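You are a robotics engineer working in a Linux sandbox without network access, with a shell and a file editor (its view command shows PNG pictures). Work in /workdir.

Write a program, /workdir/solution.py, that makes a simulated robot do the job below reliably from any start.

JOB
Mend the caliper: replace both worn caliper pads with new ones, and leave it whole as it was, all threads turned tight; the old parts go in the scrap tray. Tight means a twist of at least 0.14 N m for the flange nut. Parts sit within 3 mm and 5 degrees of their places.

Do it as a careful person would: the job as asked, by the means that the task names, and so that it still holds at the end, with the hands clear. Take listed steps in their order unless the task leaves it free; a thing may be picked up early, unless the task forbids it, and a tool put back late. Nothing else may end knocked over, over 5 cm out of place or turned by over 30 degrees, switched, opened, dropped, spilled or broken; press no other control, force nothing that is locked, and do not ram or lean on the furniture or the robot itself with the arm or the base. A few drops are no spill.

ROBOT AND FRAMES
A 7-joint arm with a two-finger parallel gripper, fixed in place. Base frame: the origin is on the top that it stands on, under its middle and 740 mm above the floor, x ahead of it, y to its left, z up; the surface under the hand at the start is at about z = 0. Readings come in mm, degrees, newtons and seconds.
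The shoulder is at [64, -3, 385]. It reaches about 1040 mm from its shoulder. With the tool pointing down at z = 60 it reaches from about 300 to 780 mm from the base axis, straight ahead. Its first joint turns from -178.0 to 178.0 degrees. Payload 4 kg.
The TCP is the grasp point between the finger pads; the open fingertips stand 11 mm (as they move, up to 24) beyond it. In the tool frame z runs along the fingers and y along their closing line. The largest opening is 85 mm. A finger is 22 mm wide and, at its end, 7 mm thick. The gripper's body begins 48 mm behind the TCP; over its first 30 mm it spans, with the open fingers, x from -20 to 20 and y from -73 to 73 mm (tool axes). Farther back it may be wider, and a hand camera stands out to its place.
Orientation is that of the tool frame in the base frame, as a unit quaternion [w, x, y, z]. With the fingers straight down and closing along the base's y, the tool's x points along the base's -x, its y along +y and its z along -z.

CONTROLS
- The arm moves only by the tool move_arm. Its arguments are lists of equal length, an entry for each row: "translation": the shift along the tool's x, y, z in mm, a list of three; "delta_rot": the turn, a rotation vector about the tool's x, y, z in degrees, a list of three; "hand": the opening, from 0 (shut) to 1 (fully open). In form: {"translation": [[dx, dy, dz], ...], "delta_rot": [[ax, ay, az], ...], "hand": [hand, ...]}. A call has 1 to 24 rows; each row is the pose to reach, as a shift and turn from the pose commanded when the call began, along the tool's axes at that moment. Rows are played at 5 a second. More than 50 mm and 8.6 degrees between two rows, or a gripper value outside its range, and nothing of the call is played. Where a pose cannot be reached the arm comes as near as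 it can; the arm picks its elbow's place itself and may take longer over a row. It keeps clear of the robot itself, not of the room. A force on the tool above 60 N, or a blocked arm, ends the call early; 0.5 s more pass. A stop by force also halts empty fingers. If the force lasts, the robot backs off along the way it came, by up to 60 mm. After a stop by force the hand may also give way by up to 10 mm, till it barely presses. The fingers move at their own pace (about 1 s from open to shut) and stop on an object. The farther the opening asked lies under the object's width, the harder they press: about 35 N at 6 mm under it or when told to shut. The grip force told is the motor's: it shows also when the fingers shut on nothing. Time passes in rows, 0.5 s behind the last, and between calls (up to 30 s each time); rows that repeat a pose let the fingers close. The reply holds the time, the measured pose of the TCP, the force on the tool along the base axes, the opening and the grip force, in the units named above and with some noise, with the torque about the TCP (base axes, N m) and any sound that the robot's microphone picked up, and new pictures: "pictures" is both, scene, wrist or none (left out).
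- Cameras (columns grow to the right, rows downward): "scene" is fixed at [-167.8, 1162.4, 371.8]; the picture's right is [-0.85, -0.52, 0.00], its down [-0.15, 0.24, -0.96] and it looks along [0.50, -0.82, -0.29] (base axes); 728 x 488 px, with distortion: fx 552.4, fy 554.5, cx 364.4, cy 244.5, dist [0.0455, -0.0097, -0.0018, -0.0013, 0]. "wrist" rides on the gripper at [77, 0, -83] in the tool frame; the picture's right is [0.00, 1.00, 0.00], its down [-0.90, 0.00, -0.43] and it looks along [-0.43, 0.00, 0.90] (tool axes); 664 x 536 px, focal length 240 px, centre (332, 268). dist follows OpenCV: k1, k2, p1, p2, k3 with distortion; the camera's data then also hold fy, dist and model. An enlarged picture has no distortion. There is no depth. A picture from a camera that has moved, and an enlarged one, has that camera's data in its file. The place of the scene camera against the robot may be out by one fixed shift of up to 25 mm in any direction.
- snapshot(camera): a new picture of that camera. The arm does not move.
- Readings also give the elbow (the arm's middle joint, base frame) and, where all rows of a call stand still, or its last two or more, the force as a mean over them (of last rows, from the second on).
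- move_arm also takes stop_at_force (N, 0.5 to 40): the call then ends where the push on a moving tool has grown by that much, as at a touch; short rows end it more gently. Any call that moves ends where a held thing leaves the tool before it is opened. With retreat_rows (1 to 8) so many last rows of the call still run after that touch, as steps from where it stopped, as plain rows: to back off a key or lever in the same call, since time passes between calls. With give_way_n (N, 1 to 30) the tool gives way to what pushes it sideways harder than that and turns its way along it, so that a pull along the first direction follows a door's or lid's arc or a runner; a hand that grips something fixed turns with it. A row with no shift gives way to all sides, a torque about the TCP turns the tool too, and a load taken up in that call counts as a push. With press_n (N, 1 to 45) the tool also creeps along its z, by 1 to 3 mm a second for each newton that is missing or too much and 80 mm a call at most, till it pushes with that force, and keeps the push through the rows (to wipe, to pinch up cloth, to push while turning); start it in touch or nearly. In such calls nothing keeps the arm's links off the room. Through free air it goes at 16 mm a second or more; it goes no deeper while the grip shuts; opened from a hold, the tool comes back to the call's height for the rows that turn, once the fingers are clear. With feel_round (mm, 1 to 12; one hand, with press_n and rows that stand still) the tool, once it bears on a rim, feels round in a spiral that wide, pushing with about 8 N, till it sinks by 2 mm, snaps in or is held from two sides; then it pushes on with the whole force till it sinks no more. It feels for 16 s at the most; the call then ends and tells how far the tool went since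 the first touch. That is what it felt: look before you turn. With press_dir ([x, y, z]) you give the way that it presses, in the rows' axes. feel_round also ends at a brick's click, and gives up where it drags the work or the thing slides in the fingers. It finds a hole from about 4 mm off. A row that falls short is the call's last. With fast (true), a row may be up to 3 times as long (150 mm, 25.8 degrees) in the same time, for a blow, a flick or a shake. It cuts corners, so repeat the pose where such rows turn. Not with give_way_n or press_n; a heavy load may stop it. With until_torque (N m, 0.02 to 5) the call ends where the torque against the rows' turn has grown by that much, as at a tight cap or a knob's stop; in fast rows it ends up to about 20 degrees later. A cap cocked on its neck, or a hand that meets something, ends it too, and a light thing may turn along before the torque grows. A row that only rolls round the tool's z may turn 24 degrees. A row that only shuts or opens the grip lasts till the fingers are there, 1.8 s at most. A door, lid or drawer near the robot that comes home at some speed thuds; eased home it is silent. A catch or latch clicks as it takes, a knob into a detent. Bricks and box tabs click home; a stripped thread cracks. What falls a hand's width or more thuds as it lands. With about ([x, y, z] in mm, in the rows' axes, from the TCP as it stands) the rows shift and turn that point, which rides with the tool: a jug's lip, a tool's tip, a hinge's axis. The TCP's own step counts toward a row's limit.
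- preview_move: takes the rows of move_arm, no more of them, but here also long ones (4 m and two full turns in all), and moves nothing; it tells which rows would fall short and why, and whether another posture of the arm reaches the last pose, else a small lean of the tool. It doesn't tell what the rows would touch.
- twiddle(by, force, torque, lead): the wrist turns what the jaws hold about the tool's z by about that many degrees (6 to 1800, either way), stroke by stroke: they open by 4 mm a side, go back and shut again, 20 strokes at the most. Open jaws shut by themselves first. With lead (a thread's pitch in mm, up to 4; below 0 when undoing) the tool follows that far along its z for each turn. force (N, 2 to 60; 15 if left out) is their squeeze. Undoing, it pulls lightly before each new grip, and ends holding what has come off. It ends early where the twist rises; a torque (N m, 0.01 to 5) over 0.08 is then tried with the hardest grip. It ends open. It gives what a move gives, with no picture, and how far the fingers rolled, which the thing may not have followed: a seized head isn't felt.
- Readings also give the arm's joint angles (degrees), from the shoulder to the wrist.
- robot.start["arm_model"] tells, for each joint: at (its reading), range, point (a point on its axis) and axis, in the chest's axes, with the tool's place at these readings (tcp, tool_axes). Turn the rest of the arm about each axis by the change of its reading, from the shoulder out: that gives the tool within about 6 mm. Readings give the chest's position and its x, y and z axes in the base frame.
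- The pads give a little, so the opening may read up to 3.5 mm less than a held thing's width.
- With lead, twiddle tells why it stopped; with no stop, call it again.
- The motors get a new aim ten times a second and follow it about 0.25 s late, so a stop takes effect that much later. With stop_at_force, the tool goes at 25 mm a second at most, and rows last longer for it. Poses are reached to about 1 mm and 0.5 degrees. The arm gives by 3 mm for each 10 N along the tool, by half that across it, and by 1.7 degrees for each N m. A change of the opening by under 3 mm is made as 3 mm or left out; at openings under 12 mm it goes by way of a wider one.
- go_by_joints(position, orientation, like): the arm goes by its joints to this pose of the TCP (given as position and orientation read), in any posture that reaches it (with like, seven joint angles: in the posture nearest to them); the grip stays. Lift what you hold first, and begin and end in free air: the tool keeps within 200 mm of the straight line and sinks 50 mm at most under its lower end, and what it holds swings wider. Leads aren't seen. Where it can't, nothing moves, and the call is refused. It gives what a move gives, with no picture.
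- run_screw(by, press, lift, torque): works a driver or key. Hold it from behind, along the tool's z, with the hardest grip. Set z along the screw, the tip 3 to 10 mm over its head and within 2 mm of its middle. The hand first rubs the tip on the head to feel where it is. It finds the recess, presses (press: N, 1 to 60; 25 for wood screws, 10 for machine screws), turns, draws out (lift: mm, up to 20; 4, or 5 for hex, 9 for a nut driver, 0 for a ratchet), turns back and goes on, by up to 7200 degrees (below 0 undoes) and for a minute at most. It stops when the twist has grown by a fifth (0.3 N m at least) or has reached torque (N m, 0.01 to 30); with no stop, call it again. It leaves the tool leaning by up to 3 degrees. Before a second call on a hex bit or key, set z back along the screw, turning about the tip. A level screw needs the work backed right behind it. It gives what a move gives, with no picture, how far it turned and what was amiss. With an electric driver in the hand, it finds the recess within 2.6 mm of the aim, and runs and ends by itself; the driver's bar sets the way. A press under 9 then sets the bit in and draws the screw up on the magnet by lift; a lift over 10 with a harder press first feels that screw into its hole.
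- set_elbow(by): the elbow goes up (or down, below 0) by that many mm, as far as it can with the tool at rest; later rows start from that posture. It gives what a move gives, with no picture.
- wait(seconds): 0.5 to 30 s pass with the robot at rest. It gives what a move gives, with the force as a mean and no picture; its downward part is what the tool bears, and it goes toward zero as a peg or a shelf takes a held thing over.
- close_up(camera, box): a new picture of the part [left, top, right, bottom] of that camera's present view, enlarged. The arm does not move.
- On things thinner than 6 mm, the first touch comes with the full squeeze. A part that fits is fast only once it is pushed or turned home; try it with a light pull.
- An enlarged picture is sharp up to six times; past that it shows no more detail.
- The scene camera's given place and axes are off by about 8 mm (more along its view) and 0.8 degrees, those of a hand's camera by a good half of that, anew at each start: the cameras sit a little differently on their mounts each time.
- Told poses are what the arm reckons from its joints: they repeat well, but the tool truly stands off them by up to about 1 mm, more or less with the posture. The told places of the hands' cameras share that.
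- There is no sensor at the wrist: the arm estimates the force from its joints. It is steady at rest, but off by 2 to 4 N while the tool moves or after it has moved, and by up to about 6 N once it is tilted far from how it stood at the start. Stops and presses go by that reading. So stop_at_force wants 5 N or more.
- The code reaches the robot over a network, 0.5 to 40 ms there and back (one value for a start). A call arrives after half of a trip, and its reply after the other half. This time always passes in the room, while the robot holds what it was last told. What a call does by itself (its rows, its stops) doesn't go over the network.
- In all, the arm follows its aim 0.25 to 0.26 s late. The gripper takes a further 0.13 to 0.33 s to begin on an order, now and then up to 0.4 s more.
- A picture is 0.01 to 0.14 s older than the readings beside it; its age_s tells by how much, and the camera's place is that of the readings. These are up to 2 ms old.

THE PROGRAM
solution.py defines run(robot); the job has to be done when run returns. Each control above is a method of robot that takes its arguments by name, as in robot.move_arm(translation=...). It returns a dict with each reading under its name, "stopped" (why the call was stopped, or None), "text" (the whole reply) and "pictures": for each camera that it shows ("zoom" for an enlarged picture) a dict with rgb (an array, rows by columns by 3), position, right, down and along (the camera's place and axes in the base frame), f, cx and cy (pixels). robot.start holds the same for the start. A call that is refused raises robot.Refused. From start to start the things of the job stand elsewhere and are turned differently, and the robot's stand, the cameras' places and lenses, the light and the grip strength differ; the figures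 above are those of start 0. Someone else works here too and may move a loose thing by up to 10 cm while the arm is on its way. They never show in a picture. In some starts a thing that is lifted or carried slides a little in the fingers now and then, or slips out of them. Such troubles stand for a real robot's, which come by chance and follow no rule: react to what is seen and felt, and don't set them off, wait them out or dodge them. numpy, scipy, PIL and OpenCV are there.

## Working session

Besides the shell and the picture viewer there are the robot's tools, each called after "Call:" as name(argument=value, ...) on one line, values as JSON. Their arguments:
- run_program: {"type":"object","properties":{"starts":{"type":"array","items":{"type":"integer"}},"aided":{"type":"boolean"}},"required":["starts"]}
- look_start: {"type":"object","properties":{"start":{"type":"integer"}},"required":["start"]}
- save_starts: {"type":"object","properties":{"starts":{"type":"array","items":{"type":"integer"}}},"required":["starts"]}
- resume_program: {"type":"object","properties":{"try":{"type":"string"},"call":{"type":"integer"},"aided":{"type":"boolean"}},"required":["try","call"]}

Start 0 reads:
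clock: 0.0
position: [331.5, 387.4, 348.3]
orientation: [0.0, 0.0, 1.0, 0.0]
wrist_force: [0.0, 0.0, 0.0]
ft_torque: [0.0, 0.0, 0.0]
finger_gap: 85.3
gripper_force: 0.1
joint angles: [50.8, 25.3, -6.0, 85.0, 2.7, 69.9, 122.8]
elbow: [176.9, 135.0, 766.1]
chest position: [0.0, -0.0, 384.9]
chest axes: [[1.0, 0.0, 0.0], [0.0, 1.0, 0.0], [0.0, 0.0, 1.0]]
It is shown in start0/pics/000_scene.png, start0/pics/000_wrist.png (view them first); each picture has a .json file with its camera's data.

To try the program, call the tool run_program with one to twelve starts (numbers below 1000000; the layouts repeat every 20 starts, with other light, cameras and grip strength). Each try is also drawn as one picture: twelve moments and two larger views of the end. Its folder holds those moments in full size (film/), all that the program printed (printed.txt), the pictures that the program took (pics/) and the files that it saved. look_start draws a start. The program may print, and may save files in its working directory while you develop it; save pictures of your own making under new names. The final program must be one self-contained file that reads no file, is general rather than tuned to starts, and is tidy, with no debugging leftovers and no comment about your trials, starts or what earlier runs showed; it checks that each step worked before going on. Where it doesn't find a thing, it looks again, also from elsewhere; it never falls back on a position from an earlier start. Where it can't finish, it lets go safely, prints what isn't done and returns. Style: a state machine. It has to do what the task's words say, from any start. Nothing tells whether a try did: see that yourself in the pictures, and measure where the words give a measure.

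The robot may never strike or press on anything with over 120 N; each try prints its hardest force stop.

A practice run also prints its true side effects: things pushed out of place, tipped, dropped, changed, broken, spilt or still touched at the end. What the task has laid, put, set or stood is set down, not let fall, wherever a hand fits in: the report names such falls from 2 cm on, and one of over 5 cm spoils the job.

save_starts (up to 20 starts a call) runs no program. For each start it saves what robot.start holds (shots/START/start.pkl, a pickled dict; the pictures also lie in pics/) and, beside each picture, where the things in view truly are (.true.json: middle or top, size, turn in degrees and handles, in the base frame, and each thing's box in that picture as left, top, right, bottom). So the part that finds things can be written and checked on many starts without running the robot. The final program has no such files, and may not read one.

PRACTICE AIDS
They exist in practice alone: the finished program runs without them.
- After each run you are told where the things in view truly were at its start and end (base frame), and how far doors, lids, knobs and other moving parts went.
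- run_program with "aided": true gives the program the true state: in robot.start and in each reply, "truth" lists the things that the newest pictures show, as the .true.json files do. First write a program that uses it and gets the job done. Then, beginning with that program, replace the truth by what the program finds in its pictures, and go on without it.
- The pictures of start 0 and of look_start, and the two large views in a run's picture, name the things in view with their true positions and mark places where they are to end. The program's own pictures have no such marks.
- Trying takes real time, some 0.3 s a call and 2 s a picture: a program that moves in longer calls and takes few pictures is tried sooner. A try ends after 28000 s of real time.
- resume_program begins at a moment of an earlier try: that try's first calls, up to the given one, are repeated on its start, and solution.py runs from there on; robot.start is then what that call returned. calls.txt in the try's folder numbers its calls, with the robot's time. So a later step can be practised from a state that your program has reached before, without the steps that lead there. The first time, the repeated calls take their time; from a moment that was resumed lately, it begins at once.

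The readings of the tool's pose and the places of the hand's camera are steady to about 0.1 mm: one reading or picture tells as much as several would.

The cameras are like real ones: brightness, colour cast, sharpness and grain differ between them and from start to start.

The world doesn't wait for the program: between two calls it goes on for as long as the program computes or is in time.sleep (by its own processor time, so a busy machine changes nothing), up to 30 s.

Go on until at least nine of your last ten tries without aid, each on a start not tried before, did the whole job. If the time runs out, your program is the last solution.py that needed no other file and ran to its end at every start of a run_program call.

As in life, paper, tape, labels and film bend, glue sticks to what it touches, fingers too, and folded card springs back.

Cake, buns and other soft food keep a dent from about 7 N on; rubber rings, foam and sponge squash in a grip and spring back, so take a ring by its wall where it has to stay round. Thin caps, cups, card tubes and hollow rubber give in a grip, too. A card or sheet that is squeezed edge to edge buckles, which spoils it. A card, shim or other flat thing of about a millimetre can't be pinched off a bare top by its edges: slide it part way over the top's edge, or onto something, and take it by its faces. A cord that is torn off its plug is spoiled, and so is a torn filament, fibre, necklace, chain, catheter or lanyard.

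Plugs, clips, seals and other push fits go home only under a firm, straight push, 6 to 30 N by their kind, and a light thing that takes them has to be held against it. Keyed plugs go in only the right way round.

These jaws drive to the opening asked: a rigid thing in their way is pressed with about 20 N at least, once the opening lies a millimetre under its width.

```bash
cd /workdir; ls -laR . | head -50; cat start0/pics/*.json; nproc; free -g; python3 -V
```

```text
.:
total 16
drwxr-xr-x  4 agent agent 4096 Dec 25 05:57 .
drwxr-xr-x 22 root  root  4096 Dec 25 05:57 ..
drwxr-xr-x  2 agent agent 4096 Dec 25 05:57 pics
drwxr-xr-x  3 agent agent 4096 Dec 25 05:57 start0

./pics:
total 8
drwxr-xr-x 2 agent agent 4096 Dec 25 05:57 .
drwxr-xr-x 4 agent agent 4096 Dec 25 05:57 ..

./start0:
total 12
drwxr-xr-x 3 agent agent 4096 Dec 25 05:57 .
drwxr-xr-x 4 agent agent 4096 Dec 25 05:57 ..
drwxr-xr-x 2 agent agent 4096 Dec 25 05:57 pics

./start0/pics:
total 904
drwxr-xr-x 2 agent agent   4096 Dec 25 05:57 .
drwxr-xr-x 3 agent agent   4096 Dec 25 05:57 ..
-rw-r--r-- 1 agent agent    278 Jan  1  1970 000_scene.json
-rw-r--r-- 1 agent agent 453243 Jan  1  1970 000_scene.png
-rw-r--r-- 1 agent agent    192 Jan  1  1970 000_wrist.json
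-rw-r--r-- 1 agent agent 454287 Jan  1  1970 000_wrist.png
{"position": [-167.8, 1162.4, 371.8], "right": [-0.8523, -0.5231, 0.0], "down": [-0.1495, 0.2435, -0.9583], "along": [0.5013, -0.8167, -0.2858], "f": 552.4, "cx": 364.4, "cy": 244.5, "fy": 554.5, "dist": [0.0455, -0.0097, -0.0018, -0.0013, 0], "model": "radial", "age_s": 0.065}{"position": [254.6, 388.1, 432.2], "right": [-0.0001, 1.0, 0.0012], "down": [0.9026, -0.0005, 0.4304], "along": [0.4304, 0.0011, -0.9026], "f": 239.7, "cx": 332.0, "cy": 268.0, "age_s": 0.03}2
               total        used        free      shared  buff/cache   available
Mem:               3           0           3           0           0           3
Swap:              0           0           0
Python 3.13.15
```

View /workdir/start0/pics/000_scene.png

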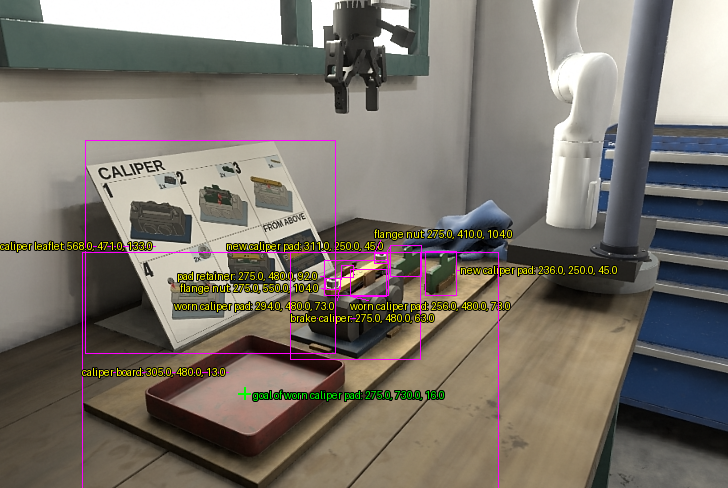

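View /workdir/start0/pics/000_wrist.png

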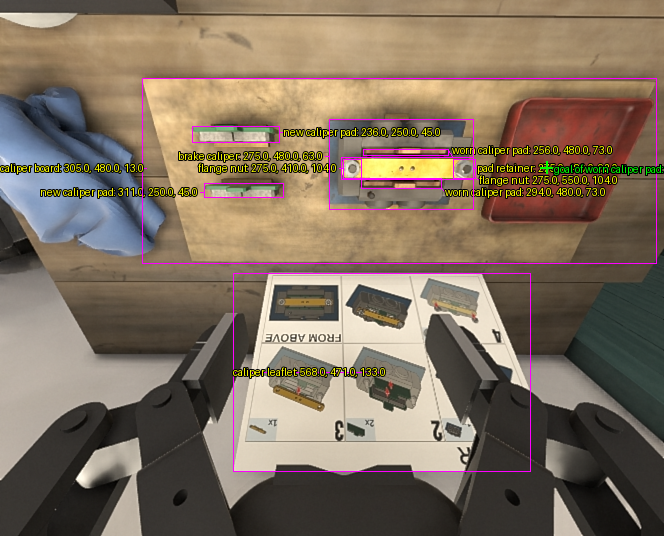

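Call:
save_starts(starts=[0,1,2,3,4,5,6,7,8,9,10,11,12,13,14,15,16,17,18,19])

```text
shots/0: start.pkl, pics/000_scene.true.json, pics/000_wrist.true.json
shots/1: start.pkl, pics/000_scene.true.json, pics/000_wrist.true.json
shots/2: start.pkl, pics/000_scene.true.json, pics/000_wrist.true.json
shots/3: start.pkl, pics/000_scene.true.json, pics/000_wrist.true.json
shots/4: start.pkl, pics/000_scene.true.json, pics/000_wrist.true.json
shots/5: start.pkl, pics/000_scene.true.json, pics/000_wrist.true.json
shots/6: start.pkl, pics/000_scene.true.json, pics/000_wrist.true.json
shots/7: start.pkl, pics/000_scene.true.json, pics/000_wrist.true.json
shots/8: start.pkl, pics/000_scene.true.json, pics/000_wrist.true.json
shots/9: start.pkl, pics/000_scene.true.json, pics/000_wrist.true.json
shots/10: start.pkl, pics/000_scene.true.json, pics/000_wrist.true.json
shots/11: start.pkl, pics/000_scene.true.json, pics/000_wrist.true.json
shots/12: start.pkl, pics/000_scene.true.json, pics/000_wrist.true.json
shots/13: start.pkl, pics/000_scene.true.json, pics/000_wrist.true.json
shots/14: start.pkl, pics/000_scene.true.json, pics/000_wrist.true.json
shots/15: start.pkl, pics/000_scene.true.json, pics/000_wrist.true.json
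shots/16: start.pkl, pics/000_scene.true.json, pics/000_wrist.true.json
shots/17: start.pkl, pics/000_scene.true.json, pics/000_wrist.true.json
shots/18: start.pkl, pics/000_scene.true.json, pics/000_wrist.true.json
shots/19: start.pkl, pics/000_scene.true.json, pics/000_wrist.true.json
```

```bash
cd /workdir; ls -R shots | head -30; cat shots/0/pics/*.true.json; python3 -c "
import pickle
d=pickle.load(open('shots/0/start.pkl','rb'))
for k,v in d.items():
    if k!='pictures': print(k,':',v)
for k,v in d['pictures'].items():
    print(k,{a:(b if a!='rgb' else b.shape) for a,b in v.items()})
"; pip list 2>/dev/null
```

```text
shots:
0
1
10
11
12
13
14
15
16
17
18
19
2
3
4
5
6
7
8
9

shots/0:
pics
start.pkl

shots/0/pics:
000_scene.json
000_scene.png
000_scene.true.json
{"time_s": 0.0, "things": [{"name": "pad retainer", "centre": [275.0, 480.0, 92.0], "size": [166.0, 26.0, 14.0], "yaw": -90.0, "tilt": 0, "foot_top_z": [85.0, 99.0], "box": [324, 260, 388, 295]}, {"name": "new caliper pad", "centre": [236.0, 250.0, 45.0], "size": [110.0, 16.0, 66.0], "yaw": -90.0, "tilt": 0, "foot_top_z": [12.0, 78.0], "box": [425, 251, 456, 295]}, {"name": "new caliper pad", "centre": [311.0, 250.0, 45.0], "size": [110.0, 16.0, 66.0], "yaw": -90.0, "tilt": 0, "foot_top_z": [12.0, 78.0], "box": [390, 245, 421, 276]}, {"name": "flange nut", "centre": [275.0, 550.0, 104.0], "size": [22.0, 22.0, 11.0], "yaw": -90.0, "tilt": 0, "foot_top_z": [99.0, 110.0], "box": [325, 278, 340, 289]}, {"name": "flange nut", "centre": [275.0, 410.0, 104.0], "size": [22.0, 22.0, 11.0], "yaw": -90.0, "tilt": 0, "foot_top_z": [99.0, 110.0], "box": [374, 253, 387, 263]}, {"name": "worn caliper pad", "centre": [256.0, 480.0, 73.0], "size": [110.0, 8.0, 66.0], "yaw": -90.0, "tilt": 0, "foot_top_z": [40.0, 106.0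], "box": [350, 269, 386, 296]}, {"name": "worn caliper pad", "centre": [294.0, 480.0, 73.0], "size": [110.0, 8.0, 66.0], "yaw": 90.0, "tilt": 0, "foot_top_z": [40.0, 106.0], "box": [341, 265, 353, 277]}, {"name": "scrap", "top": [275.0, 730.0, 16.0], "size": [174.0, 164.0], "yaw": -90.0}, {"name": "brake caliper", "centre": [275.0, 480.0, 63.0], "size": [200.0, 120.0, 102.0], "yaw": -90.0, "tilt": 0, "foot_top_z": [12.0, 114.0], "box": [290, 252, 420, 359]}, {"name": "caliper board", "centre": [305.0, 480.0, 13.0], "size": [720.0, 280.0, 26.0], "yaw": -90.0, "tilt": 0, "foot_top_z": [0.0, 26.0], "box": [82, 252, 498, 492]}, {"name": "caliper leaflet", "centre": [568.0, 471.0, 133.0], "size": [420.0, 193.0, 265.0], "yaw": -90.0, "tilt": 0, "foot_top_z": [0.0, 265.0], "box": [85, 140, 335, 353]}]}{"time_s": 0.0, "things": [{"name": "pad retainer", "centre": [275.0, 480.0, 92.0], "size": [166.0, 26.0, 14.0], "yaw": -90.0, "tilt": 0, "foot_top_z": [85.0, 99.0], "box": [341, 157, 473, 179]}, {"name": "new caliper pad", "centre": [236.0, 250.0, 45.0], "size": [110.0, 16.0, 66.0], "yaw": -90.0, "tilt": 0, "foot_top_z": [12.0, 78.0], "box": [192, 126, 279, 142]}, {"name": "new caliper pad", "centre": [311.0, 250.0, 45.0], "size": [110.0, 16.0, 66.0], "yaw": -90.0, "tilt": 0, "foot_top_z": [12.0, 78.0], "box": [204, 183, 283, 197]}, {"name": "flange nut", "centre": [275.0, 550.0, 104.0], "size": [22.0, 22.0, 11.0], "yaw": -90.0, "tilt": 0, "foot_top_z": [99.0, 110.0], "box": [453, 159, 475, 178]}, {"name": "flange nut", "centre": [275.0, 410.0, 104.0], "size": [22.0, 22.0, 11.0], "yaw": -90.0, "tilt": 0, "foot_top_z": [99.0, 110.0], "box": [343, 159, 361, 178]}, {"name": "worn caliper pad", "centre": [256.0, 480.0, 73.0], "size": [110.0, 8.0, 66.0], "yaw": -90.0, "tilt": 0, "foot_top_z":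 [40.0, 106.0], "box": [363, 149, 448, 155]}, {"name": "worn caliper pad", "centre": [294.0, 480.0, 73.0], "size": [110.0, 8.0, 66.0], "yaw": 90.0, "tilt": 0, "foot_top_z": [40.0, 106.0], "box": [361, 178, 441, 188]}, {"name": "scrap", "top": [275.0, 730.0, 16.0], "size": [174.0, 164.0], "yaw": -90.0}, {"name": "brake caliper", "centre": [275.0, 480.0, 63.0], "size": [200.0, 120.0, 102.0], "yaw": -90.0, "tilt": 0, "foot_top_z": [12.0, 114.0], "box": [329, 119, 473, 209]}, {"name": "caliper board", "centre": [305.0, 480.0, 13.0], "size": [720.0, 280.0, 26.0], "yaw": -90.0, "tilt": 0, "foot_top_z": [0.0, 26.0], "box": [142, 78, 656, 263]}, {"name": "caliper leaflet", "centre": [568.0, 471.0, 133.0], "size": [420.0, 193.0, 265.0], "yaw": -90.0, "tilt": 0, "foot_top_z": [0.0, 265.0], "box": [233, 273, 530, 471]}]}stopped : None
text : clock: 0.0
position: [331.5, 387.4, 348.3]
orientation: [0.0, 0.0, 1.0, 0.0]
wrist_force: [0.0, 0.0, 0.0]
ft_torque: [0.0, 0.0, 0.0]
finger_gap: 85.3
gripper_force: 0.1
joint angles: [50.8, 25.3, -6.0, 85.0, 2.7, 69.9, 122.8]
elbow: [176.9, 135.0, 766.1]
chest position: [0.0, -0.0, 384.9]
chest axes: [[1.0, 0.0, 0.0], [0.0, 1.0, 0.0], [0.0, 0.0, 1.0]]
clock : 0.0
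position : [331.5, 387.4, 348.3]
orientation : [0.0, 0.0, 1.0, 0.0]
wrist_force : [0.0, 0.0, 0.0]
ft_torque : [0.0, 0.0, 0.0]
finger_gap : 85.3
gripper_force : 0.1
joint angles : [50.8, 25.3, -6.0, 85.0, 2.7, 69.9, 122.8]
elbow : [176.9, 135.0, 766.1]
chest position : [0.0, -0.0, 384.9]
chest axes : [[1.0, 0.0, 0.0], [0.0, 1.0, 0.0], [0.0, 0.0, 1.0]]
arm_model : {'at': [50.83, 25.26, -6.03, 84.99, 2.73, 69.9, 122.78], 'range': [[-175.0, 175.0], [-126.0, 126.0], [-175.0, 175.0], [2.0, 145.0], [-175.0, 175.0], [-117.0, 117.0], [-175.0, 175.0]], 'point': [[60.0, 0.0, -128.3], [64.2, -3.4, 0.0], [125.8, 62.2, 190.3], [177.2, 135.3, 380.9], [277.8, 303.4, 309.5], [331.5, 387.2, 273.1], [331.4, 387.3, 105.7]], 'axis': [[0.0, 0.0, 1.0], [-0.7753, 0.6316, 0.0], [-0.2695, -0.3308, -0.9044], [-0.831, 0.5544, 0.0448], [-0.5083, -0.7897, 0.3437], [-0.8409, 0.5413, 0.0001], [0.0001, 0.0, 1.0]], 'slides': [False, False, False, False, False, False, False], 'tcp': [331.4, 387.3, -36.4], 'tool_axes': [[-1.0, -0.0002, 0.0001], [-0.0002, 1.0, 0.0], [-0.0001, 0.0, -1.0]]}
scene {'position': array([-167.8, 1162.4,  371.8]), 'right': array([-0.8523, -0.5231,  0.    ]), 'down': array([-0.1495,  0.2435, -0.9583]), 'along': array([ 0.5013, -0.8167, -0.2858]), 'f': 552.4, 'cx': 364.4, 'cy': 244.5, 'fy': 554.5, 'dist': array([ 0.0455, -0.0097, -0.0018, -0.0013,  0.    ]), 'model': 'radial', 'age_s': 0.065, 'rgb': (488, 728, 3)}
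wrist {'position': array([254.6, 388.1, 432.2]), 'right': array([-1.0e-04,  1.0e+00,  1.2e-03]), 'down': array([ 9.026e-01, -5.000e-04,  4.304e-01]), 'along': array([ 0.4304,  0.0011, -0.9026]), 'f': 239.7, 'cx': 332.0, 'cy': 268.0, 'age_s': 0.03, 'rgb': (536, 664, 3)}
```

```bash
cd /workdir; python3 -c "
import pickle,json
from PIL import Image
import numpy as np
for s in range(20):
    d=pickle.load(open(f'shots/{s}/start.pkl','rb'))
    print('==',s,d['position'],d['orientation'],d['joint angles'],d['chest position'], 'scene',d['pictures']['scene']['position'], d['pictures']['wrist']['f'])
    seen={}
    for c in ('scene','wrist'):
        for t in json.load(open(f'shots/{s}/pics/000_{c}.true.json'))['things']:
            k=(t['name'],tuple(t.get('centre',t.get('top'))))
            seen[k]=t
    for k,t in sorted(seen.items()):
        if s<4 or t['name'] in('brake caliper','scrap','new caliper pad','caliper leaflet'): print('   ',k,t['size'],t['yaw'])
for c in ('scene','wrist'):
  for part in range(2):
    ims=[Image.fromarray(pickle.load(open(f'shots/{s}/start.pkl','rb'))['pictures'][c]['rgb']) for s in range(part*10,part*10+10)]
    w,h=ims[0].size
    w,h=int(w*.7),int(h*.7)
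    M=Image.new('RGB',(w*4,h*3))
    for i,im in enumerate(ims): M.paste(im.resize((w,h)),(i%4*w,i//4*h))
    M.save(f'/tmp/m_{c}{part}.png')
"
```

```text
== 0 [331.5, 387.4, 348.3] [0.0, 0.0, 1.0, 0.0] [50.8, 25.3, -6.0, 85.0, 2.7, 69.9, 122.8] [0.0, -0.0, 384.9] scene [-167.8 1162.4  371.8] 239.7
    ('brake caliper', (275.0, 480.0, 63.0)) [200.0, 120.0, 102.0] -90.0
    ('caliper board', (305.0, 480.0, 13.0)) [720.0, 280.0, 26.0] -90.0
    ('caliper leaflet', (568.0, 471.0, 133.0)) [420.0, 193.0, 265.0] -90.0
    ('flange nut', (275.0, 410.0, 104.0)) [22.0, 22.0, 11.0] -90.0
    ('flange nut', (275.0, 550.0, 104.0)) [22.0, 22.0, 11.0] -90.0
    ('new caliper pad', (236.0, 250.0, 45.0)) [110.0, 16.0, 66.0] -90.0
    ('new caliper pad', (311.0, 250.0, 45.0)) [110.0, 16.0, 66.0] -90.0
    ('pad retainer', (275.0, 480.0, 92.0)) [166.0, 26.0, 14.0] -90.0
    ('scrap', (275.0, 730.0, 16.0)) [174.0, 164.0] -90.0
    ('worn caliper pad', (256.0, 480.0, 73.0)) [110.0, 8.0, 66.0] -90.0
    ('worn caliper pad', (294.0, 480.0, 73.0)) [110.0, 8.0, 66.0] 90.0
== 1 [90.8, 451.0, 307.3] [0.0, 0.0, 1.0, 0.0] [81.7, 25.0, -6.1, 93.7, 2.9, 61.5, 91.4] [0.0, -0.1, 384.9] scene [ -14.4 1183.1  390.8] 239.7
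    ('brake caliper', (275.0, 430.0, 63.0)) [200.0, 120.0, 102.0] -90.0
    ('caliper board', (305.0, 430.0, 13.0)) [720.0, 280.0, 26.0] -90.0
    ('flange nut', (275.0, 360.0, 104.0)) [22.0, 22.0, 11.0] -90.0
    ('flange nut', (275.0, 500.0, 104.0)) [22.0, 22.0, 11.0] -90.0
    ('new caliper pad', (235.0, 200.0, 45.0)) [110.0, 16.0, 66.0] -90.0
    ('new caliper pad', (310.0, 200.0, 45.0)) [110.0, 16.0, 66.0] -90.0
    ('pad retainer', (275.0, 430.0, 92.0)) [166.0, 26.0, 14.0] -90.0
    ('scrap', (275.0, 680.0, 16.0)) [174.0, 164.0] -90.0
    ('scrap tray', (275.0, 680.0, 27.0)) [180.0, 170.0, 30.0] -90.0
    ('worn caliper pad', (256.0, 430.0, 73.0)) [110.0, 8.0, 66.0] -90.0
    ('worn caliper pad', (294.0, 430.0, 73.0)) [110.0, 8.0, 66.0] 90.0
== 2 [341.1, 274.3, 365.8] [-0.001, 0.0, 1.0, 0.0] [38.1, 14.3, -7.5, 97.8, 2.0, 68.1, 133.8] [0.0, 0.0, 384.8] scene [-313.  1002.7  326.3] 239.7
    ('brake caliper', (275.0, 430.0, 63.0)) [200.0, 120.0, 102.0] -90.0
    ('caliper board', (305.0, 430.0, 13.0)) [720.0, 280.0, 26.0] -90.0
    ('caliper leaflet', (580.0, 430.0, 133.0)) [420.0, 193.0, 265.0] -90.0
    ('flange nut', (275.0, 360.0, 104.0)) [22.0, 22.0, 11.0] -90.0
    ('flange nut', (275.0, 500.0, 104.0)) [22.0, 22.0, 11.0] -90.0
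    ('new caliper pad', (236.0, 200.0, 45.0)) [110.0, 16.0, 66.0] -90.0
    ('new caliper pad', (311.0, 200.0, 45.0)) [110.0, 16.0, 66.0] -90.0
    ('pad retainer', (275.0, 430.0, 92.0)) [166.0, 26.0, 14.0] -90.0
    ('scrap', (275.0, 680.0, 16.0)) [174.0, 164.0] -90.0
    ('worn caliper pad', (256.0, 430.0, 73.0)) [110.0, 8.0, 66.0] -90.0
    ('worn caliper pad', (294.0, 430.0, 73.0)) [110.0, 8.0, 66.0] 90.0
== 3 [527.8, 189.0, 295.8] [0.0, 0.0, 1.0, 0.0] [-0.5, 37.4, -38.5, 83.2, 24.1, 67.8, 138.6] [-0.1, -0.1, 384.9] scene [-251.2 1556.   497.6] 239.7Traceback (most recent call last):
  File "<string>", line 14, in <module>
    if s<4 or t['name'] in('brake caliper','scrap','new caliper pad','caliper leaflet'): print('   ',k,t['size'],t['yaw'])
                                                                                                       ~^^^^^^^^
KeyError: 'size'
```

View /tmp/m_wrist0.png

```text
The path /tmp/m_wrist0.png does not exist. Please provide a valid path.
```

View /tmp/m_scene0.png

```text
The path /tmp/m_scene0.png does not exist. Please provide a valid path.
```

```bash
cd /workdir; python3 -c "
import pickle,json
from PIL import Image
import numpy as np
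for s in range(3,20):
    d=pickle.load(open(f'shots/{s}/start.pkl','rb'))
    print('==',s,d['position'],d['orientation'],d['joint angles'], 'scene',d['pictures']['scene']['position'], d['pictures']['wrist']['f'])
    seen={}
    for c in ('scene','wrist'):
        for t in json.load(open(f'shots/{s}/pics/000_{c}.true.json'))['things']:
            k=(t['name'],tuple(t.get('centre',t.get('top',[]))))
            seen[k]=t
    for k,t in sorted(seen.items()):
        if t['name'] in('brake caliper','scrap','new caliper pad','caliper leaflet') : print('   ',k,t.get('size'),t.get('yaw'))
        elif t['name'] not in ('caliper board','flange nut','pad retainer','worn caliper pad','scrap tray'): print(t)
for c in ('scene','wrist'):
  for part in range(2):
    ims=[Image.fromarray(pickle.load(open(f'shots/{s}/start.pkl','rb'))['pictures'][c]['rgb']) for s in range(part*10,part*10+10)]
    w,h=ims[0].size
    w,h=int(w*.7),int(h*.7)
    M=Image.new('RGB',(w*4,h*3))
    for i,im in enumerate(ims): M.paste(im.resize((w,h)),(i%4*w,i//4*h))
    M.save(f'/tmp/m_{c}{part}.png')
"
```

```text
== 3 [527.8, 189.0, 295.8] [0.0, 0.0, 1.0, 0.0] [-0.5, 37.4, -38.5, 83.2, 24.1, 67.8, 138.6] scene [-251.2 1556.   497.6] 239.7
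{'name': 'blue shorts', 'centre': [245.0, -24.0, 33.0], 'corners': [[124.0, 11.0, 1.0], [271.0, -145.0, 1.0], [380.0, -39.0, 7.0], [307.0, 94.0, 10.0]], 'top_z': 123.0, 'own_corners': [[237.0, -76.0, 1.0], [354.0, -71.0, 1.0], [368.0, 37.0, 3.0], [219.0, 64.0, 3.0]], 'lies_open': 0.18, 'neck': [324.0, -8.0, 1.0], 'box': [41, 0, 252, 96]}
    ('caliper leaflet', (520.0, 525.0, 133.0)) [420.0, 193.0, 265.0] -93.0
    ('new caliper pad', (186.0, 250.0, 45.0)) [110.0, 16.0, 66.0] -90.0
    ('new caliper pad', (261.0, 250.0, 45.0)) [110.0, 16.0, 66.0] -90.0
    ('scrap', (225.0, 730.0, 16.0)) [174.0, 164.0] -90.0
== 4 [225.4, 405.8, 310.5] [0.0, -0.001, 1.0, 0.0] [64.2, 23.1, -4.8, 96.1, 2.1, 61.0, 110.4] scene [ -30.2 1274.8  447.9] 239.7
    ('brake caliper', (225.0, 530.0, 63.0)) [200.0, 120.0, 102.0] -90.0
    ('caliper leaflet', (529.0, 534.0, 133.0)) [420.0, 193.0, 265.0] -89.0
    ('new caliper pad', (185.0, 300.0, 45.0)) [110.0, 16.0, 66.0] -90.0
    ('new caliper pad', (260.0, 300.0, 45.0)) [110.0, 16.0, 66.0] -90.0
    ('scrap', (225.0, 780.0, 16.0)) [174.0, 164.0] -90.0
== 5 [1.9, 460.2, 332.0] [0.0, 0.0, 1.0, 0.001] [92.4, 24.9, -6.8, 88.8, 3.1, 66.4, 80.1] scene [ -91.  1156.3  360.7] 239.7
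    ('brake caliper', (275.0, 430.0, 63.0)) [200.0, 120.0, 102.0] -90.0
    ('new caliper pad', (236.0, 200.0, 45.0)) [110.0, 16.0, 66.0] -90.0
    ('new caliper pad', (311.0, 200.0, 45.0)) [110.0, 16.0, 66.0] -90.0
    ('scrap', (275.0, 680.0, 16.0)) [174.0, 164.0] -90.0
== 6 [166.9, 428.6, 374.0] [0.0, 0.0, 1.0, 0.0] [72.1, 20.0, -5.3, 88.0, 1.9, 72.1, 102.4] scene [-277.6 1063.6  514.9] 239.7
    ('brake caliper', (225.0, 480.0, 63.0)) [200.0, 120.0, 102.0] -90.0
    ('new caliper pad', (186.0, 250.0, 45.0)) [110.0, 16.0, 66.0] -90.0
    ('new caliper pad', (261.0, 250.0, 45.0)) [110.0, 16.0, 66.0] -90.0
    ('scrap', (225.0, 730.0, 16.0)) [174.0, 164.0] -90.0
== 7 [123.5, 442.1, 372.5] [0.0, -0.001, 1.0, 0.001] [77.9, 20.7, -5.3, 87.3, 1.9, 72.0, 96.6] scene [-108.  1141.1  523.6] 239.7
    ('brake caliper', (275.0, 480.0, 63.0)) [200.0, 120.0, 102.0] -90.0
    ('new caliper pad', (235.0, 250.0, 45.0)) [110.0, 16.0, 66.0] -90.0
    ('new caliper pad', (310.0, 250.0, 45.0)) [110.0, 16.0, 66.0] -90.0
    ('scrap', (275.0, 730.0, 16.0)) [174.0, 164.0] -90.0
== 8 [-76.3, 453.8, 383.8] [0.0, 0.0, 1.0, 0.002] [97.9, 24.4, -13.4, 80.2, 5.7, 75.9, 68.4] scene [-566.6 1277.5  641.3] 239.7
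    ('new caliper pad', (235.0, 300.0, 45.0)) [110.0, 16.0, 66.0] -90.0
    ('new caliper pad', (310.0, 300.0, 45.0)) [110.0, 16.0, 66.0] -90.0
    ('scrap', (275.0, 780.0, 16.0)) [174.0, 164.0] -90.0
== 9 [25.6, 460.7, 358.5] [0.0, 0.001, 1.0, -0.001] [90.5, 23.4, -5.3, 85.9, 2.2, 70.9, 83.8] scene [-112.5 1138.2  527.6] 239.7
    ('brake caliper', (275.0, 480.0, 63.0)) [200.0, 120.0, 102.0] -90.0
    ('new caliper pad', (235.0, 250.0, 45.0)) [110.0, 16.0, 66.0] -90.0
    ('new caliper pad', (310.0, 250.0, 45.0)) [110.0, 16.0, 66.0] -90.0
    ('scrap', (275.0, 730.0, 16.0)) [174.0, 164.0] -90.0
== 10 [274.3, 476.1, 307.4] [0.0, -0.001, 1.0, 0.001] [65.5, 33.3, -0.2, 79.2, 0.1, 67.4, 114.4] scene [   7.7 1305.9  370.3] 239.7
    ('brake caliper', (225.0, 530.0, 63.0)) [200.0, 120.0, 102.0] -90.0
    ('caliper leaflet', (521.0, 531.0, 133.0)) [420.0, 193.0, 265.0] -92.0
    ('new caliper pad', (185.0, 300.0, 45.0)) [110.0, 16.0, 66.0] -90.0
    ('new caliper pad', (260.0, 300.0, 45.0)) [110.0, 16.0, 66.0] -90.0
    ('scrap', (225.0, 780.0, 16.0)) [174.0, 164.0] -90.0
== 11 [280.6, 352.1, 403.1] [0.0, -0.002, 1.0, 0.0] [55.0, 15.4, -3.7, 89.0, 1.1, 75.6, 121.3] scene [-167.9 1119.4  490.3] 239.7
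    ('brake caliper', (275.0, 480.0, 63.0)) [200.0, 120.0, 102.0] -90.0
    ('new caliper pad', (235.0, 250.0, 45.0)) [110.0, 16.0, 66.0] -90.0
    ('new caliper pad', (310.0, 250.0, 45.0)) [110.0, 16.0, 66.0] -90.0
    ('scrap', (275.0, 730.0, 16.0)) [174.0, 164.0] -90.0
== 12 [188.6, 460.3, 379.1] [0.0, -0.001, 1.0, 0.001] [73.2, 24.4, -1.5, 80.2, 0.6, 75.3, 105.3] scene [ -67.5 1265.9  439.5] 239.7
    ('brake caliper', (225.0, 530.0, 63.0)) [200.0, 120.0, 102.0] -90.0
    ('caliper leaflet', (517.0, 546.0, 133.0)) [420.0, 193.0, 265.0] -89.0
    ('new caliper pad', (185.0, 300.0, 45.0)) [110.0, 16.0, 66.0] -90.0
    ('new caliper pad', (260.0, 300.0, 45.0)) [110.0, 16.0, 66.0] -90.0
    ('scrap', (225.0, 780.0, 16.0)) [174.0, 164.0] -90.0
== 13 [456.6, 296.5, 354.2] [0.0, -0.002, 1.0, 0.002] [26.7, 28.6, -15.9, 79.5, 7.8, 72.8, 137.1] scene [-187.7 1113.6  405.7] 239.7
    ('brake caliper', (225.0, 430.0, 63.0)) [200.0, 120.0, 102.0] -90.0
    ('caliper leaflet', (520.0, 430.0, 133.0)) [420.0, 193.0, 265.0] -89.0
    ('new caliper pad', (185.0, 200.0, 45.0)) [110.0, 16.0, 66.0] -90.0
    ('new caliper pad', (260.0, 200.0, 45.0)) [110.0, 16.0, 66.0] -90.0
    ('scrap', (225.0, 680.0, 16.0)) [174.0, 164.0] -90.0
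== 14 [135.9, 439.3, 324.6] [-0.001, 0.001, 1.0, 0.001] [74.7, 23.2, -7.4, 93.1, 3.1, 63.9, 97.0] scene [-137.7 1149.4  465.2] 239.7
    ('brake caliper', (275.0, 480.0, 63.0)) [200.0, 120.0, 102.0] -90.0
    ('new caliper pad', (235.0, 250.0, 45.0)) [110.0, 16.0, 66.0] -90.0
    ('new caliper pad', (310.0, 250.0, 45.0)) [110.0, 16.0, 66.0] -90.0
    ('scrap', (275.0, 730.0, 16.0)) [174.0, 164.0] -90.0
== 15 [183.0, 397.2, 364.0] [0.0, 0.0, 1.0, 0.0] [69.6, 17.1, -4.0, 94.1, 1.3, 68.8, 106.2] scene [  49.4 1243.3  414.4] 239.7
    ('brake caliper', (275.0, 480.0, 63.0)) [200.0, 120.0, 102.0] -90.0
    ('new caliper pad', (235.0, 250.0, 45.0)) [110.0, 16.0, 66.0] -90.0
    ('new caliper pad', (310.0, 250.0, 45.0)) [110.0, 16.0, 66.0] -90.0
    ('scrap', (275.0, 730.0, 16.0)) [174.0, 164.0] -90.0
== 16 [-41.3, 457.7, 370.4] [0.0, -0.001, 1.0, 0.0] [97.9, 23.8, -6.6, 83.1, 2.8, 73.2, 75.3] scene [-360.3 1458.   455.9] 239.7
    ('new caliper pad', (235.0, 250.0, 45.0)) [110.0, 16.0, 66.0] -90.0
    ('new caliper pad', (310.0, 250.0, 45.0)) [110.0, 16.0, 66.0] -90.0
    ('scrap', (275.0, 730.0, 16.0)) [174.0, 164.0] -90.0
== 17 [97.8, 448.6, 333.9] [0.0, 0.0, 1.0, -0.001] [80.7, 23.2, -6.2, 91.1, 2.7, 65.9, 92.5] scene [-100.1 1462.3  657.8] 239.7
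    ('brake caliper', (225.0, 430.0, 63.0)) [200.0, 120.0, 102.0] -90.0
    ('new caliper pad', (185.0, 200.0, 45.0)) [110.0, 16.0, 66.0] -90.0
    ('new caliper pad', (260.0, 200.0, 45.0)) [110.0, 16.0, 66.0] -90.0
    ('scrap', (225.0, 680.0, 16.0)) [174.0, 164.0] -90.0
== 18 [13.2, 459.6, 314.1] [0.0, -0.001, 1.0, 0.0] [91.0, 25.8, -6.9, 91.0, 3.4, 63.4, 81.4] scene [-390.3 1396.2  533.2] 239.7
    ('brake caliper', (275.0, 480.0, 63.0)) [200.0, 120.0, 102.0] -90.0
    ('new caliper pad', (235.0, 250.0, 45.0)) [110.0, 16.0, 66.0] -90.0
    ('new caliper pad', (310.0, 250.0, 45.0)) [110.0, 16.0, 66.0] -90.0
    ('scrap', (275.0, 730.0, 16.0)) [174.0, 164.0] -90.0
== 19 [215.8, 405.9, 388.6] [0.0, 0.0, 1.0, 0.0] [66.8, 18.4, -2.8, 87.5, 0.9, 74.1, 110.3] scene [ -53.1 1176.   505.6] 239.7
    ('brake caliper', (275.0, 480.0, 63.0)) [200.0, 120.0, 102.0] -90.0
    ('new caliper pad', (235.0, 250.0, 45.0)) [110.0, 16.0, 66.0] -90.0
    ('new caliper pad', (310.0, 250.0, 45.0)) [110.0, 16.0, 66.0] -90.0
    ('scrap', (275.0, 730.0, 16.0)) [174.0, 164.0] -90.0
```

View /tmp/m_wrist0.png

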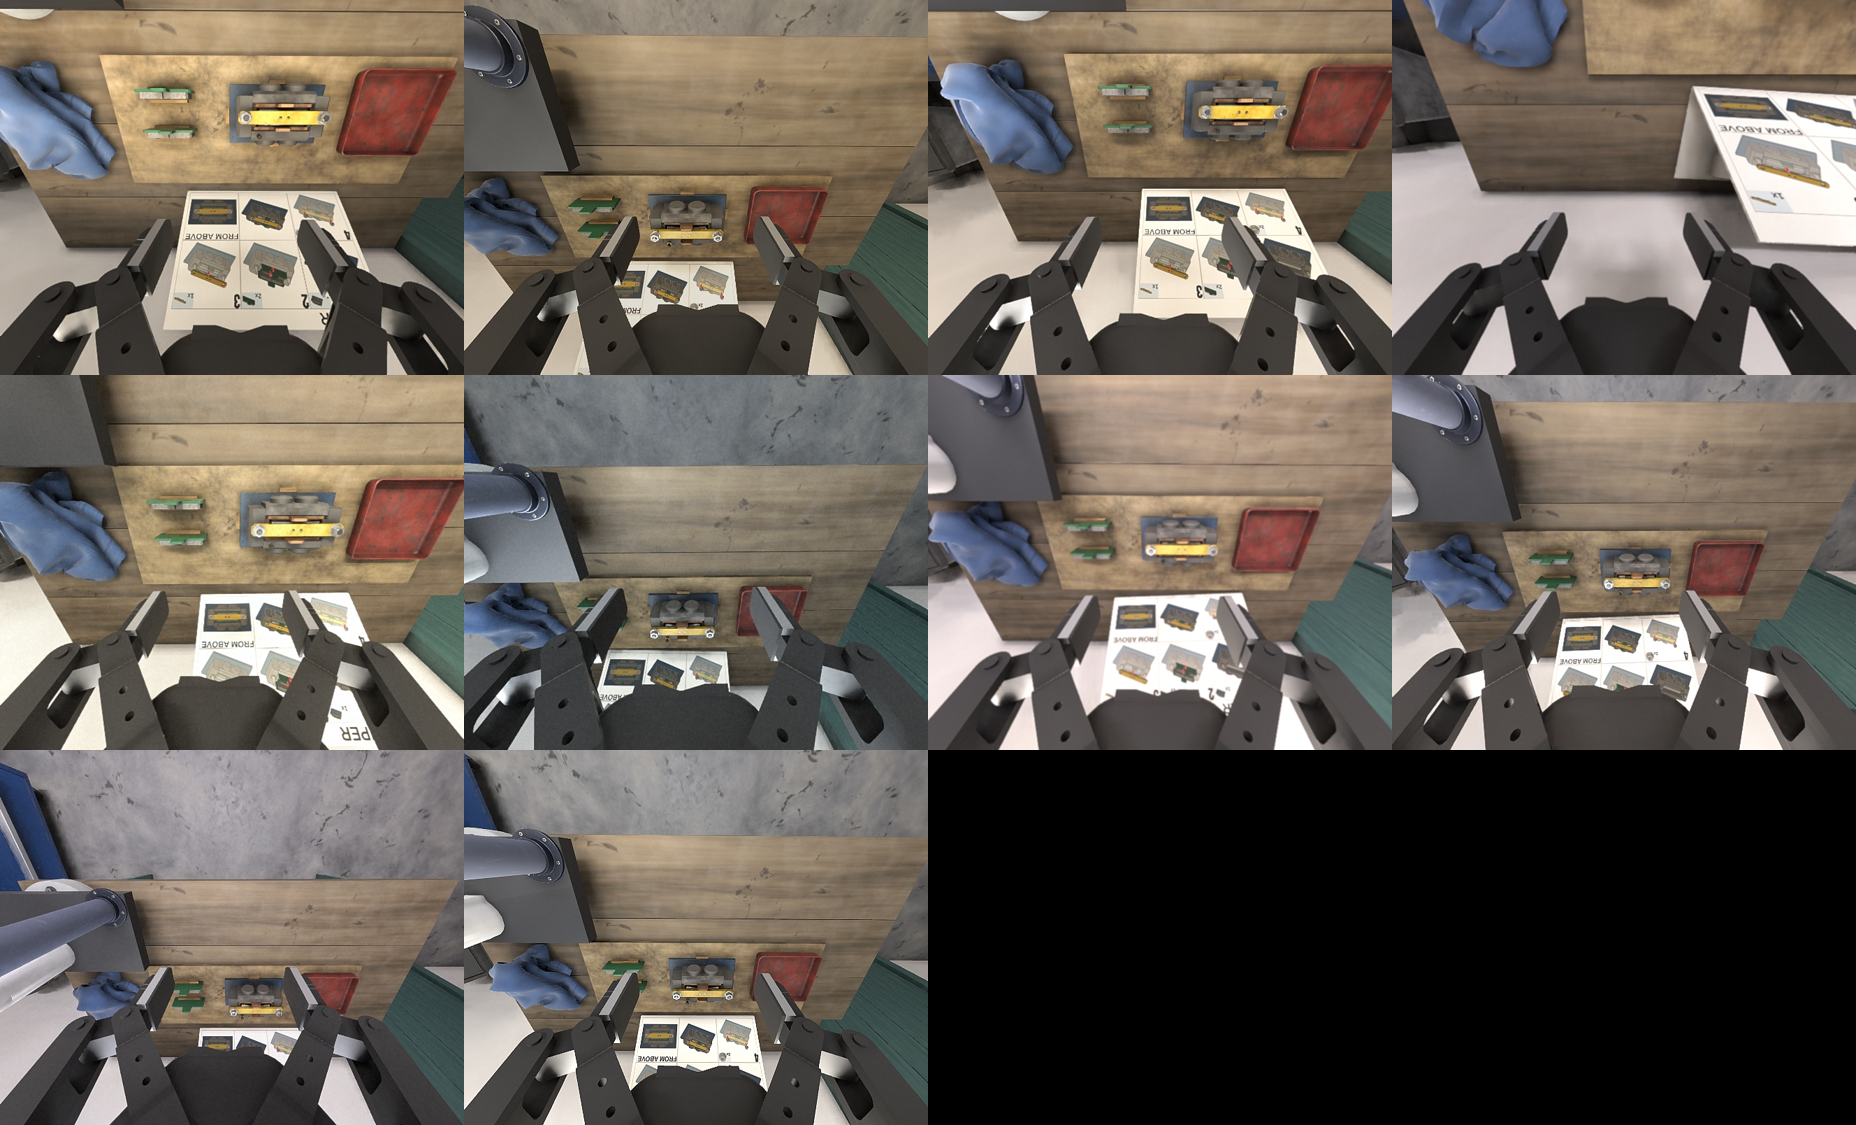

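View /tmp/m_scene0.png

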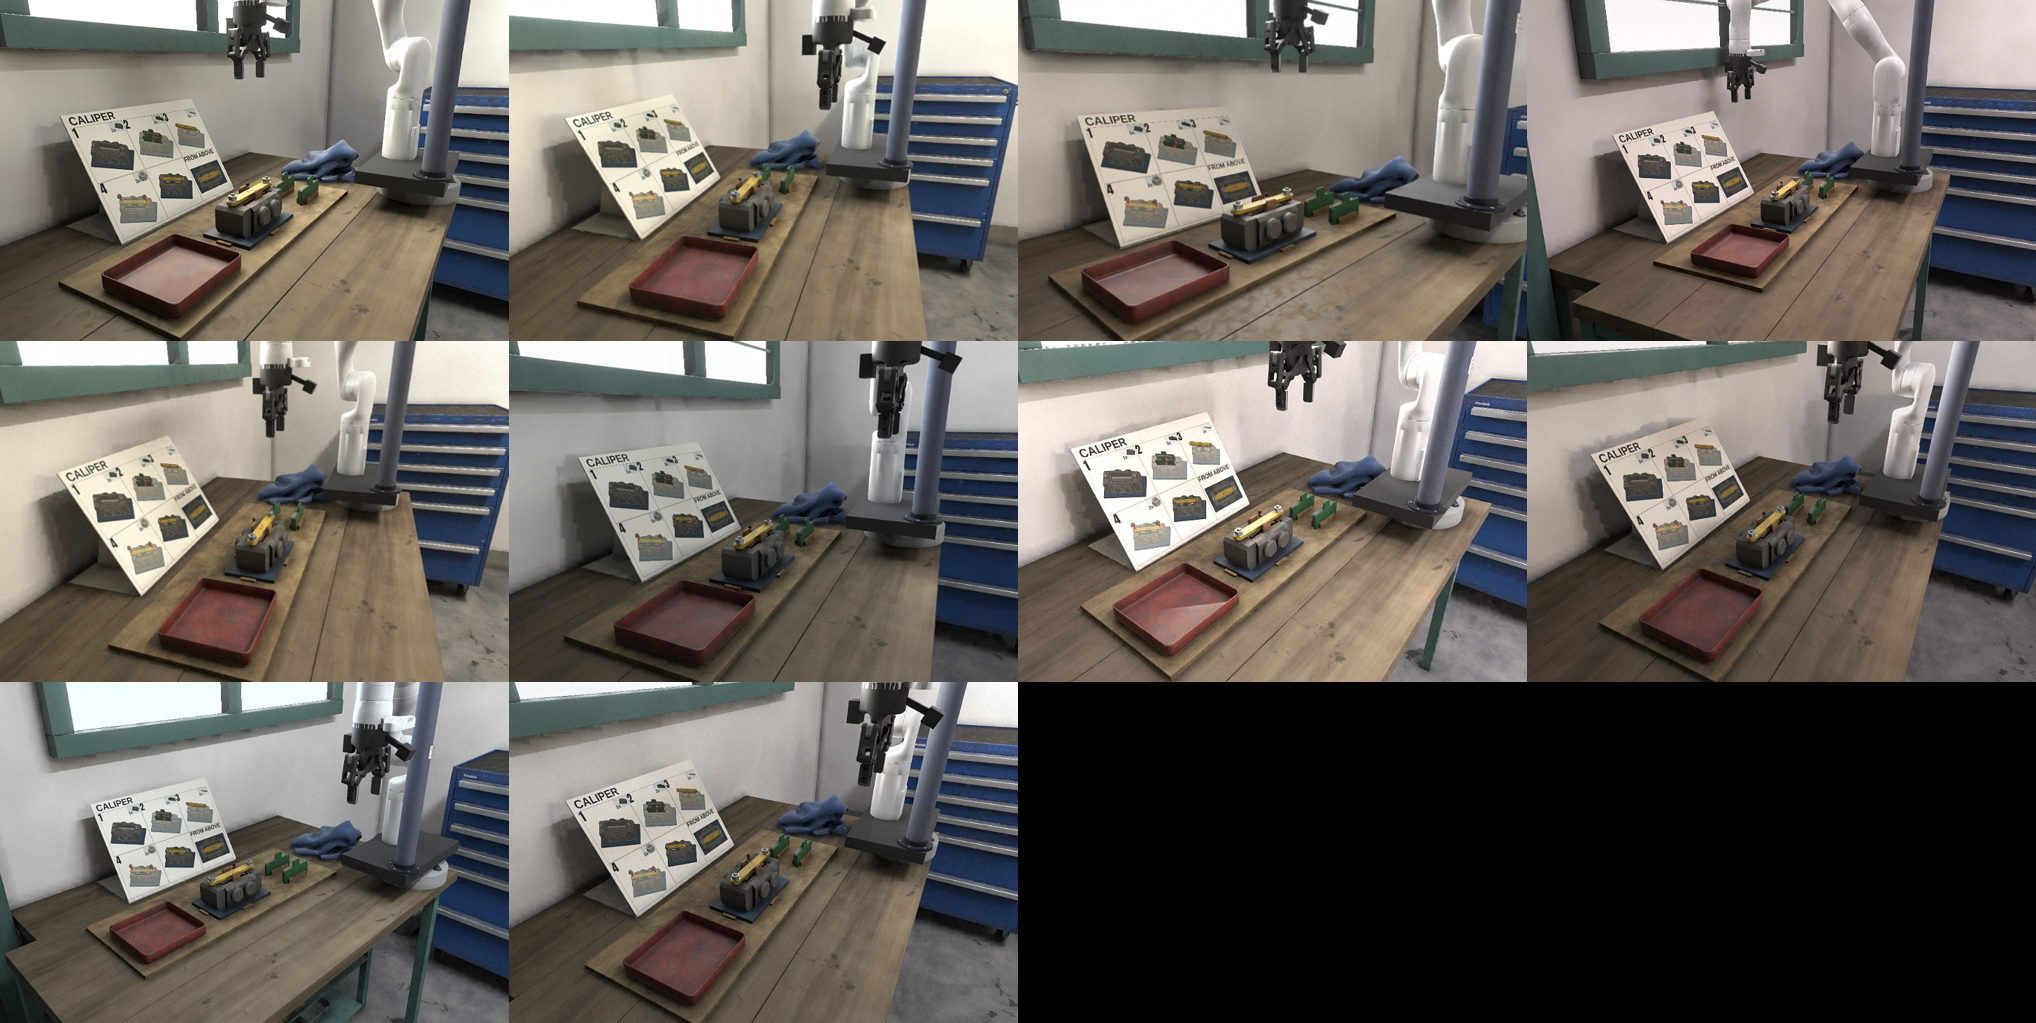

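```bash
mkdir -p /workdir/dev; cd /workdir; cat > dev/base.py <<'EOF'
import numpy as np, pickle
from scipy.spatial.transform import Rotation as Rot
from PIL import Image

def qmat(q):
    return Rot.from_quat([q[1], q[2], q[3], q[0]]).as_matrix()
def matq(R):
    x, y, z, w = Rot.from_matrix(R).as_quat()
    return [w, x, y, z]
DOWN = np.diag([-1., 1, -1])
def down(yaw=0., pitch=0., roll=0.):
    return Rot.from_euler('z', yaw, degrees=True).as_matrix() @ DOWN @ Rot.from_euler('yx', [pitch, roll], degrees=True).as_matrix()

class Arm:
    def __init__(s, robot):
        s.r = robot; s.last = robot.start
        s.p = np.array(s.last['position'], float); s.R = qmat(s.last['orientation'])
        s.hand = min(1., s.last['finger_gap'] / 85.)
    def sync(s):
        s.p = np.array(s.last['position'], float); s.R = qmat(s.last['orientation'])
    def show(s, tag=''):
        l = s.last
        print(tag, 't', l['clock'], 'p', l['position'], 'cmd', np.round(s.p, 1), 'q', l['orientation'], 'F', l['wrist_force'], 'T', l['ft_torque'], 'gap', l['finger_gap'], 'gf', l['gripper_force'], 'stop', l['stopped'])
    def goto(s, p=None, R=None, hand=None, step=40., astep=8., hold=0, **kw):
        p = s.p if p is None else np.array(p, float); R = s.R if R is None else R
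        if hand is not None: s.hand = hand
        while True:
            d = s.R.T @ (p - s.p); rv = Rot.from_matrix(s.R.T @ R).as_rotvec(degrees=True)
            n = max(1, int(np.ceil(max(np.linalg.norm(d) / step, np.linalg.norm(rv) / astep))))
            m = min(n, 24 - hold)
            fr = [(i + 1) / n for i in range(m)]
            fr += [fr[-1]] * (hold if m == n else 0)
            s.last = s.r.move_arm(translation=[list(d * f) for f in fr], delta_rot=[list(rv * f) for f in fr], hand=[s.hand] * len(fr), **kw)
            if s.last['stopped']:
                s.sync(); return s.last
            s.p = s.p + s.R @ d * fr[-1]; s.R = s.R @ Rot.from_rotvec(rv * fr[-1], degrees=True).as_matrix()
            if m == n: return s.last
def save(name, pic):
    Image.fromarray(pic['rgb']).save(name + '.png')
    pickle.dump(pic, open(name + '.pkl', 'wb'))
def things(reply, name):
    return [t for t in reply.get('truth', []) if t['name'] == name]
EOF
cat > dev/e1.py <<'EOF'
def run(robot):
    a = Arm(robot)
    print(robot.start.keys())
    print(robot.start.get('truth'))
    z = robot.close_up(camera='scene', box=[85,135,335,353]); print(z['text']); print({k:v for k,v in z['pictures']['zoom'].items() if k!='rgb'}, z['pictures']['zoom']['rgb'].shape)
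    z = robot.close_up(camera='scene', box=[285,235,470,360])
    a.goto([300,480,200], down(), hold=2, pictures='wrist'); a.show(); print(a.last['text'])
    z = robot.close_up(camera='wrist', box=[200,80,464,290]); print({k:v for k,v in z['pictures']['zoom'].items() if k!='rgb'}, z['pictures']['zoom']['rgb'].shape)
    a.goto([300,480,150], down(), hold=2, pictures='wrist'); a.show()
    z = robot.close_up(camera='wrist', box=[160,80,504,360])
    a.goto([230,480,150], down(), hold=2, pictures='wrist'); a.show()
    z = robot.close_up(camera='wrist', box=[160,150,504,430])
    a.goto([380,480,330], down(0,-15), hold=2, pictures='wrist'); a.show()
    z = robot.close_up(camera='wrist', box=[160,100,504,430])
    a.goto([275,250,160], down(), hold=2, pictures='wrist'); a.show()
    z = robot.close_up(camera='wrist', box=[200,100,464,330])
    a.goto([275,280,160], down(90), hold=2, pictures='wrist'); a.show()
    z = robot.close_up(camera='wrist', box=[200,100,464,330])
    a.goto([275,400,160], down(90), hold=2, pictures='wrist'); a.show()
    z = robot.close_up(camera='wrist', box=[200,150,464,380])
EOF
cat dev/base.py dev/e1.py > solution.py
```

```text
(no output)
```

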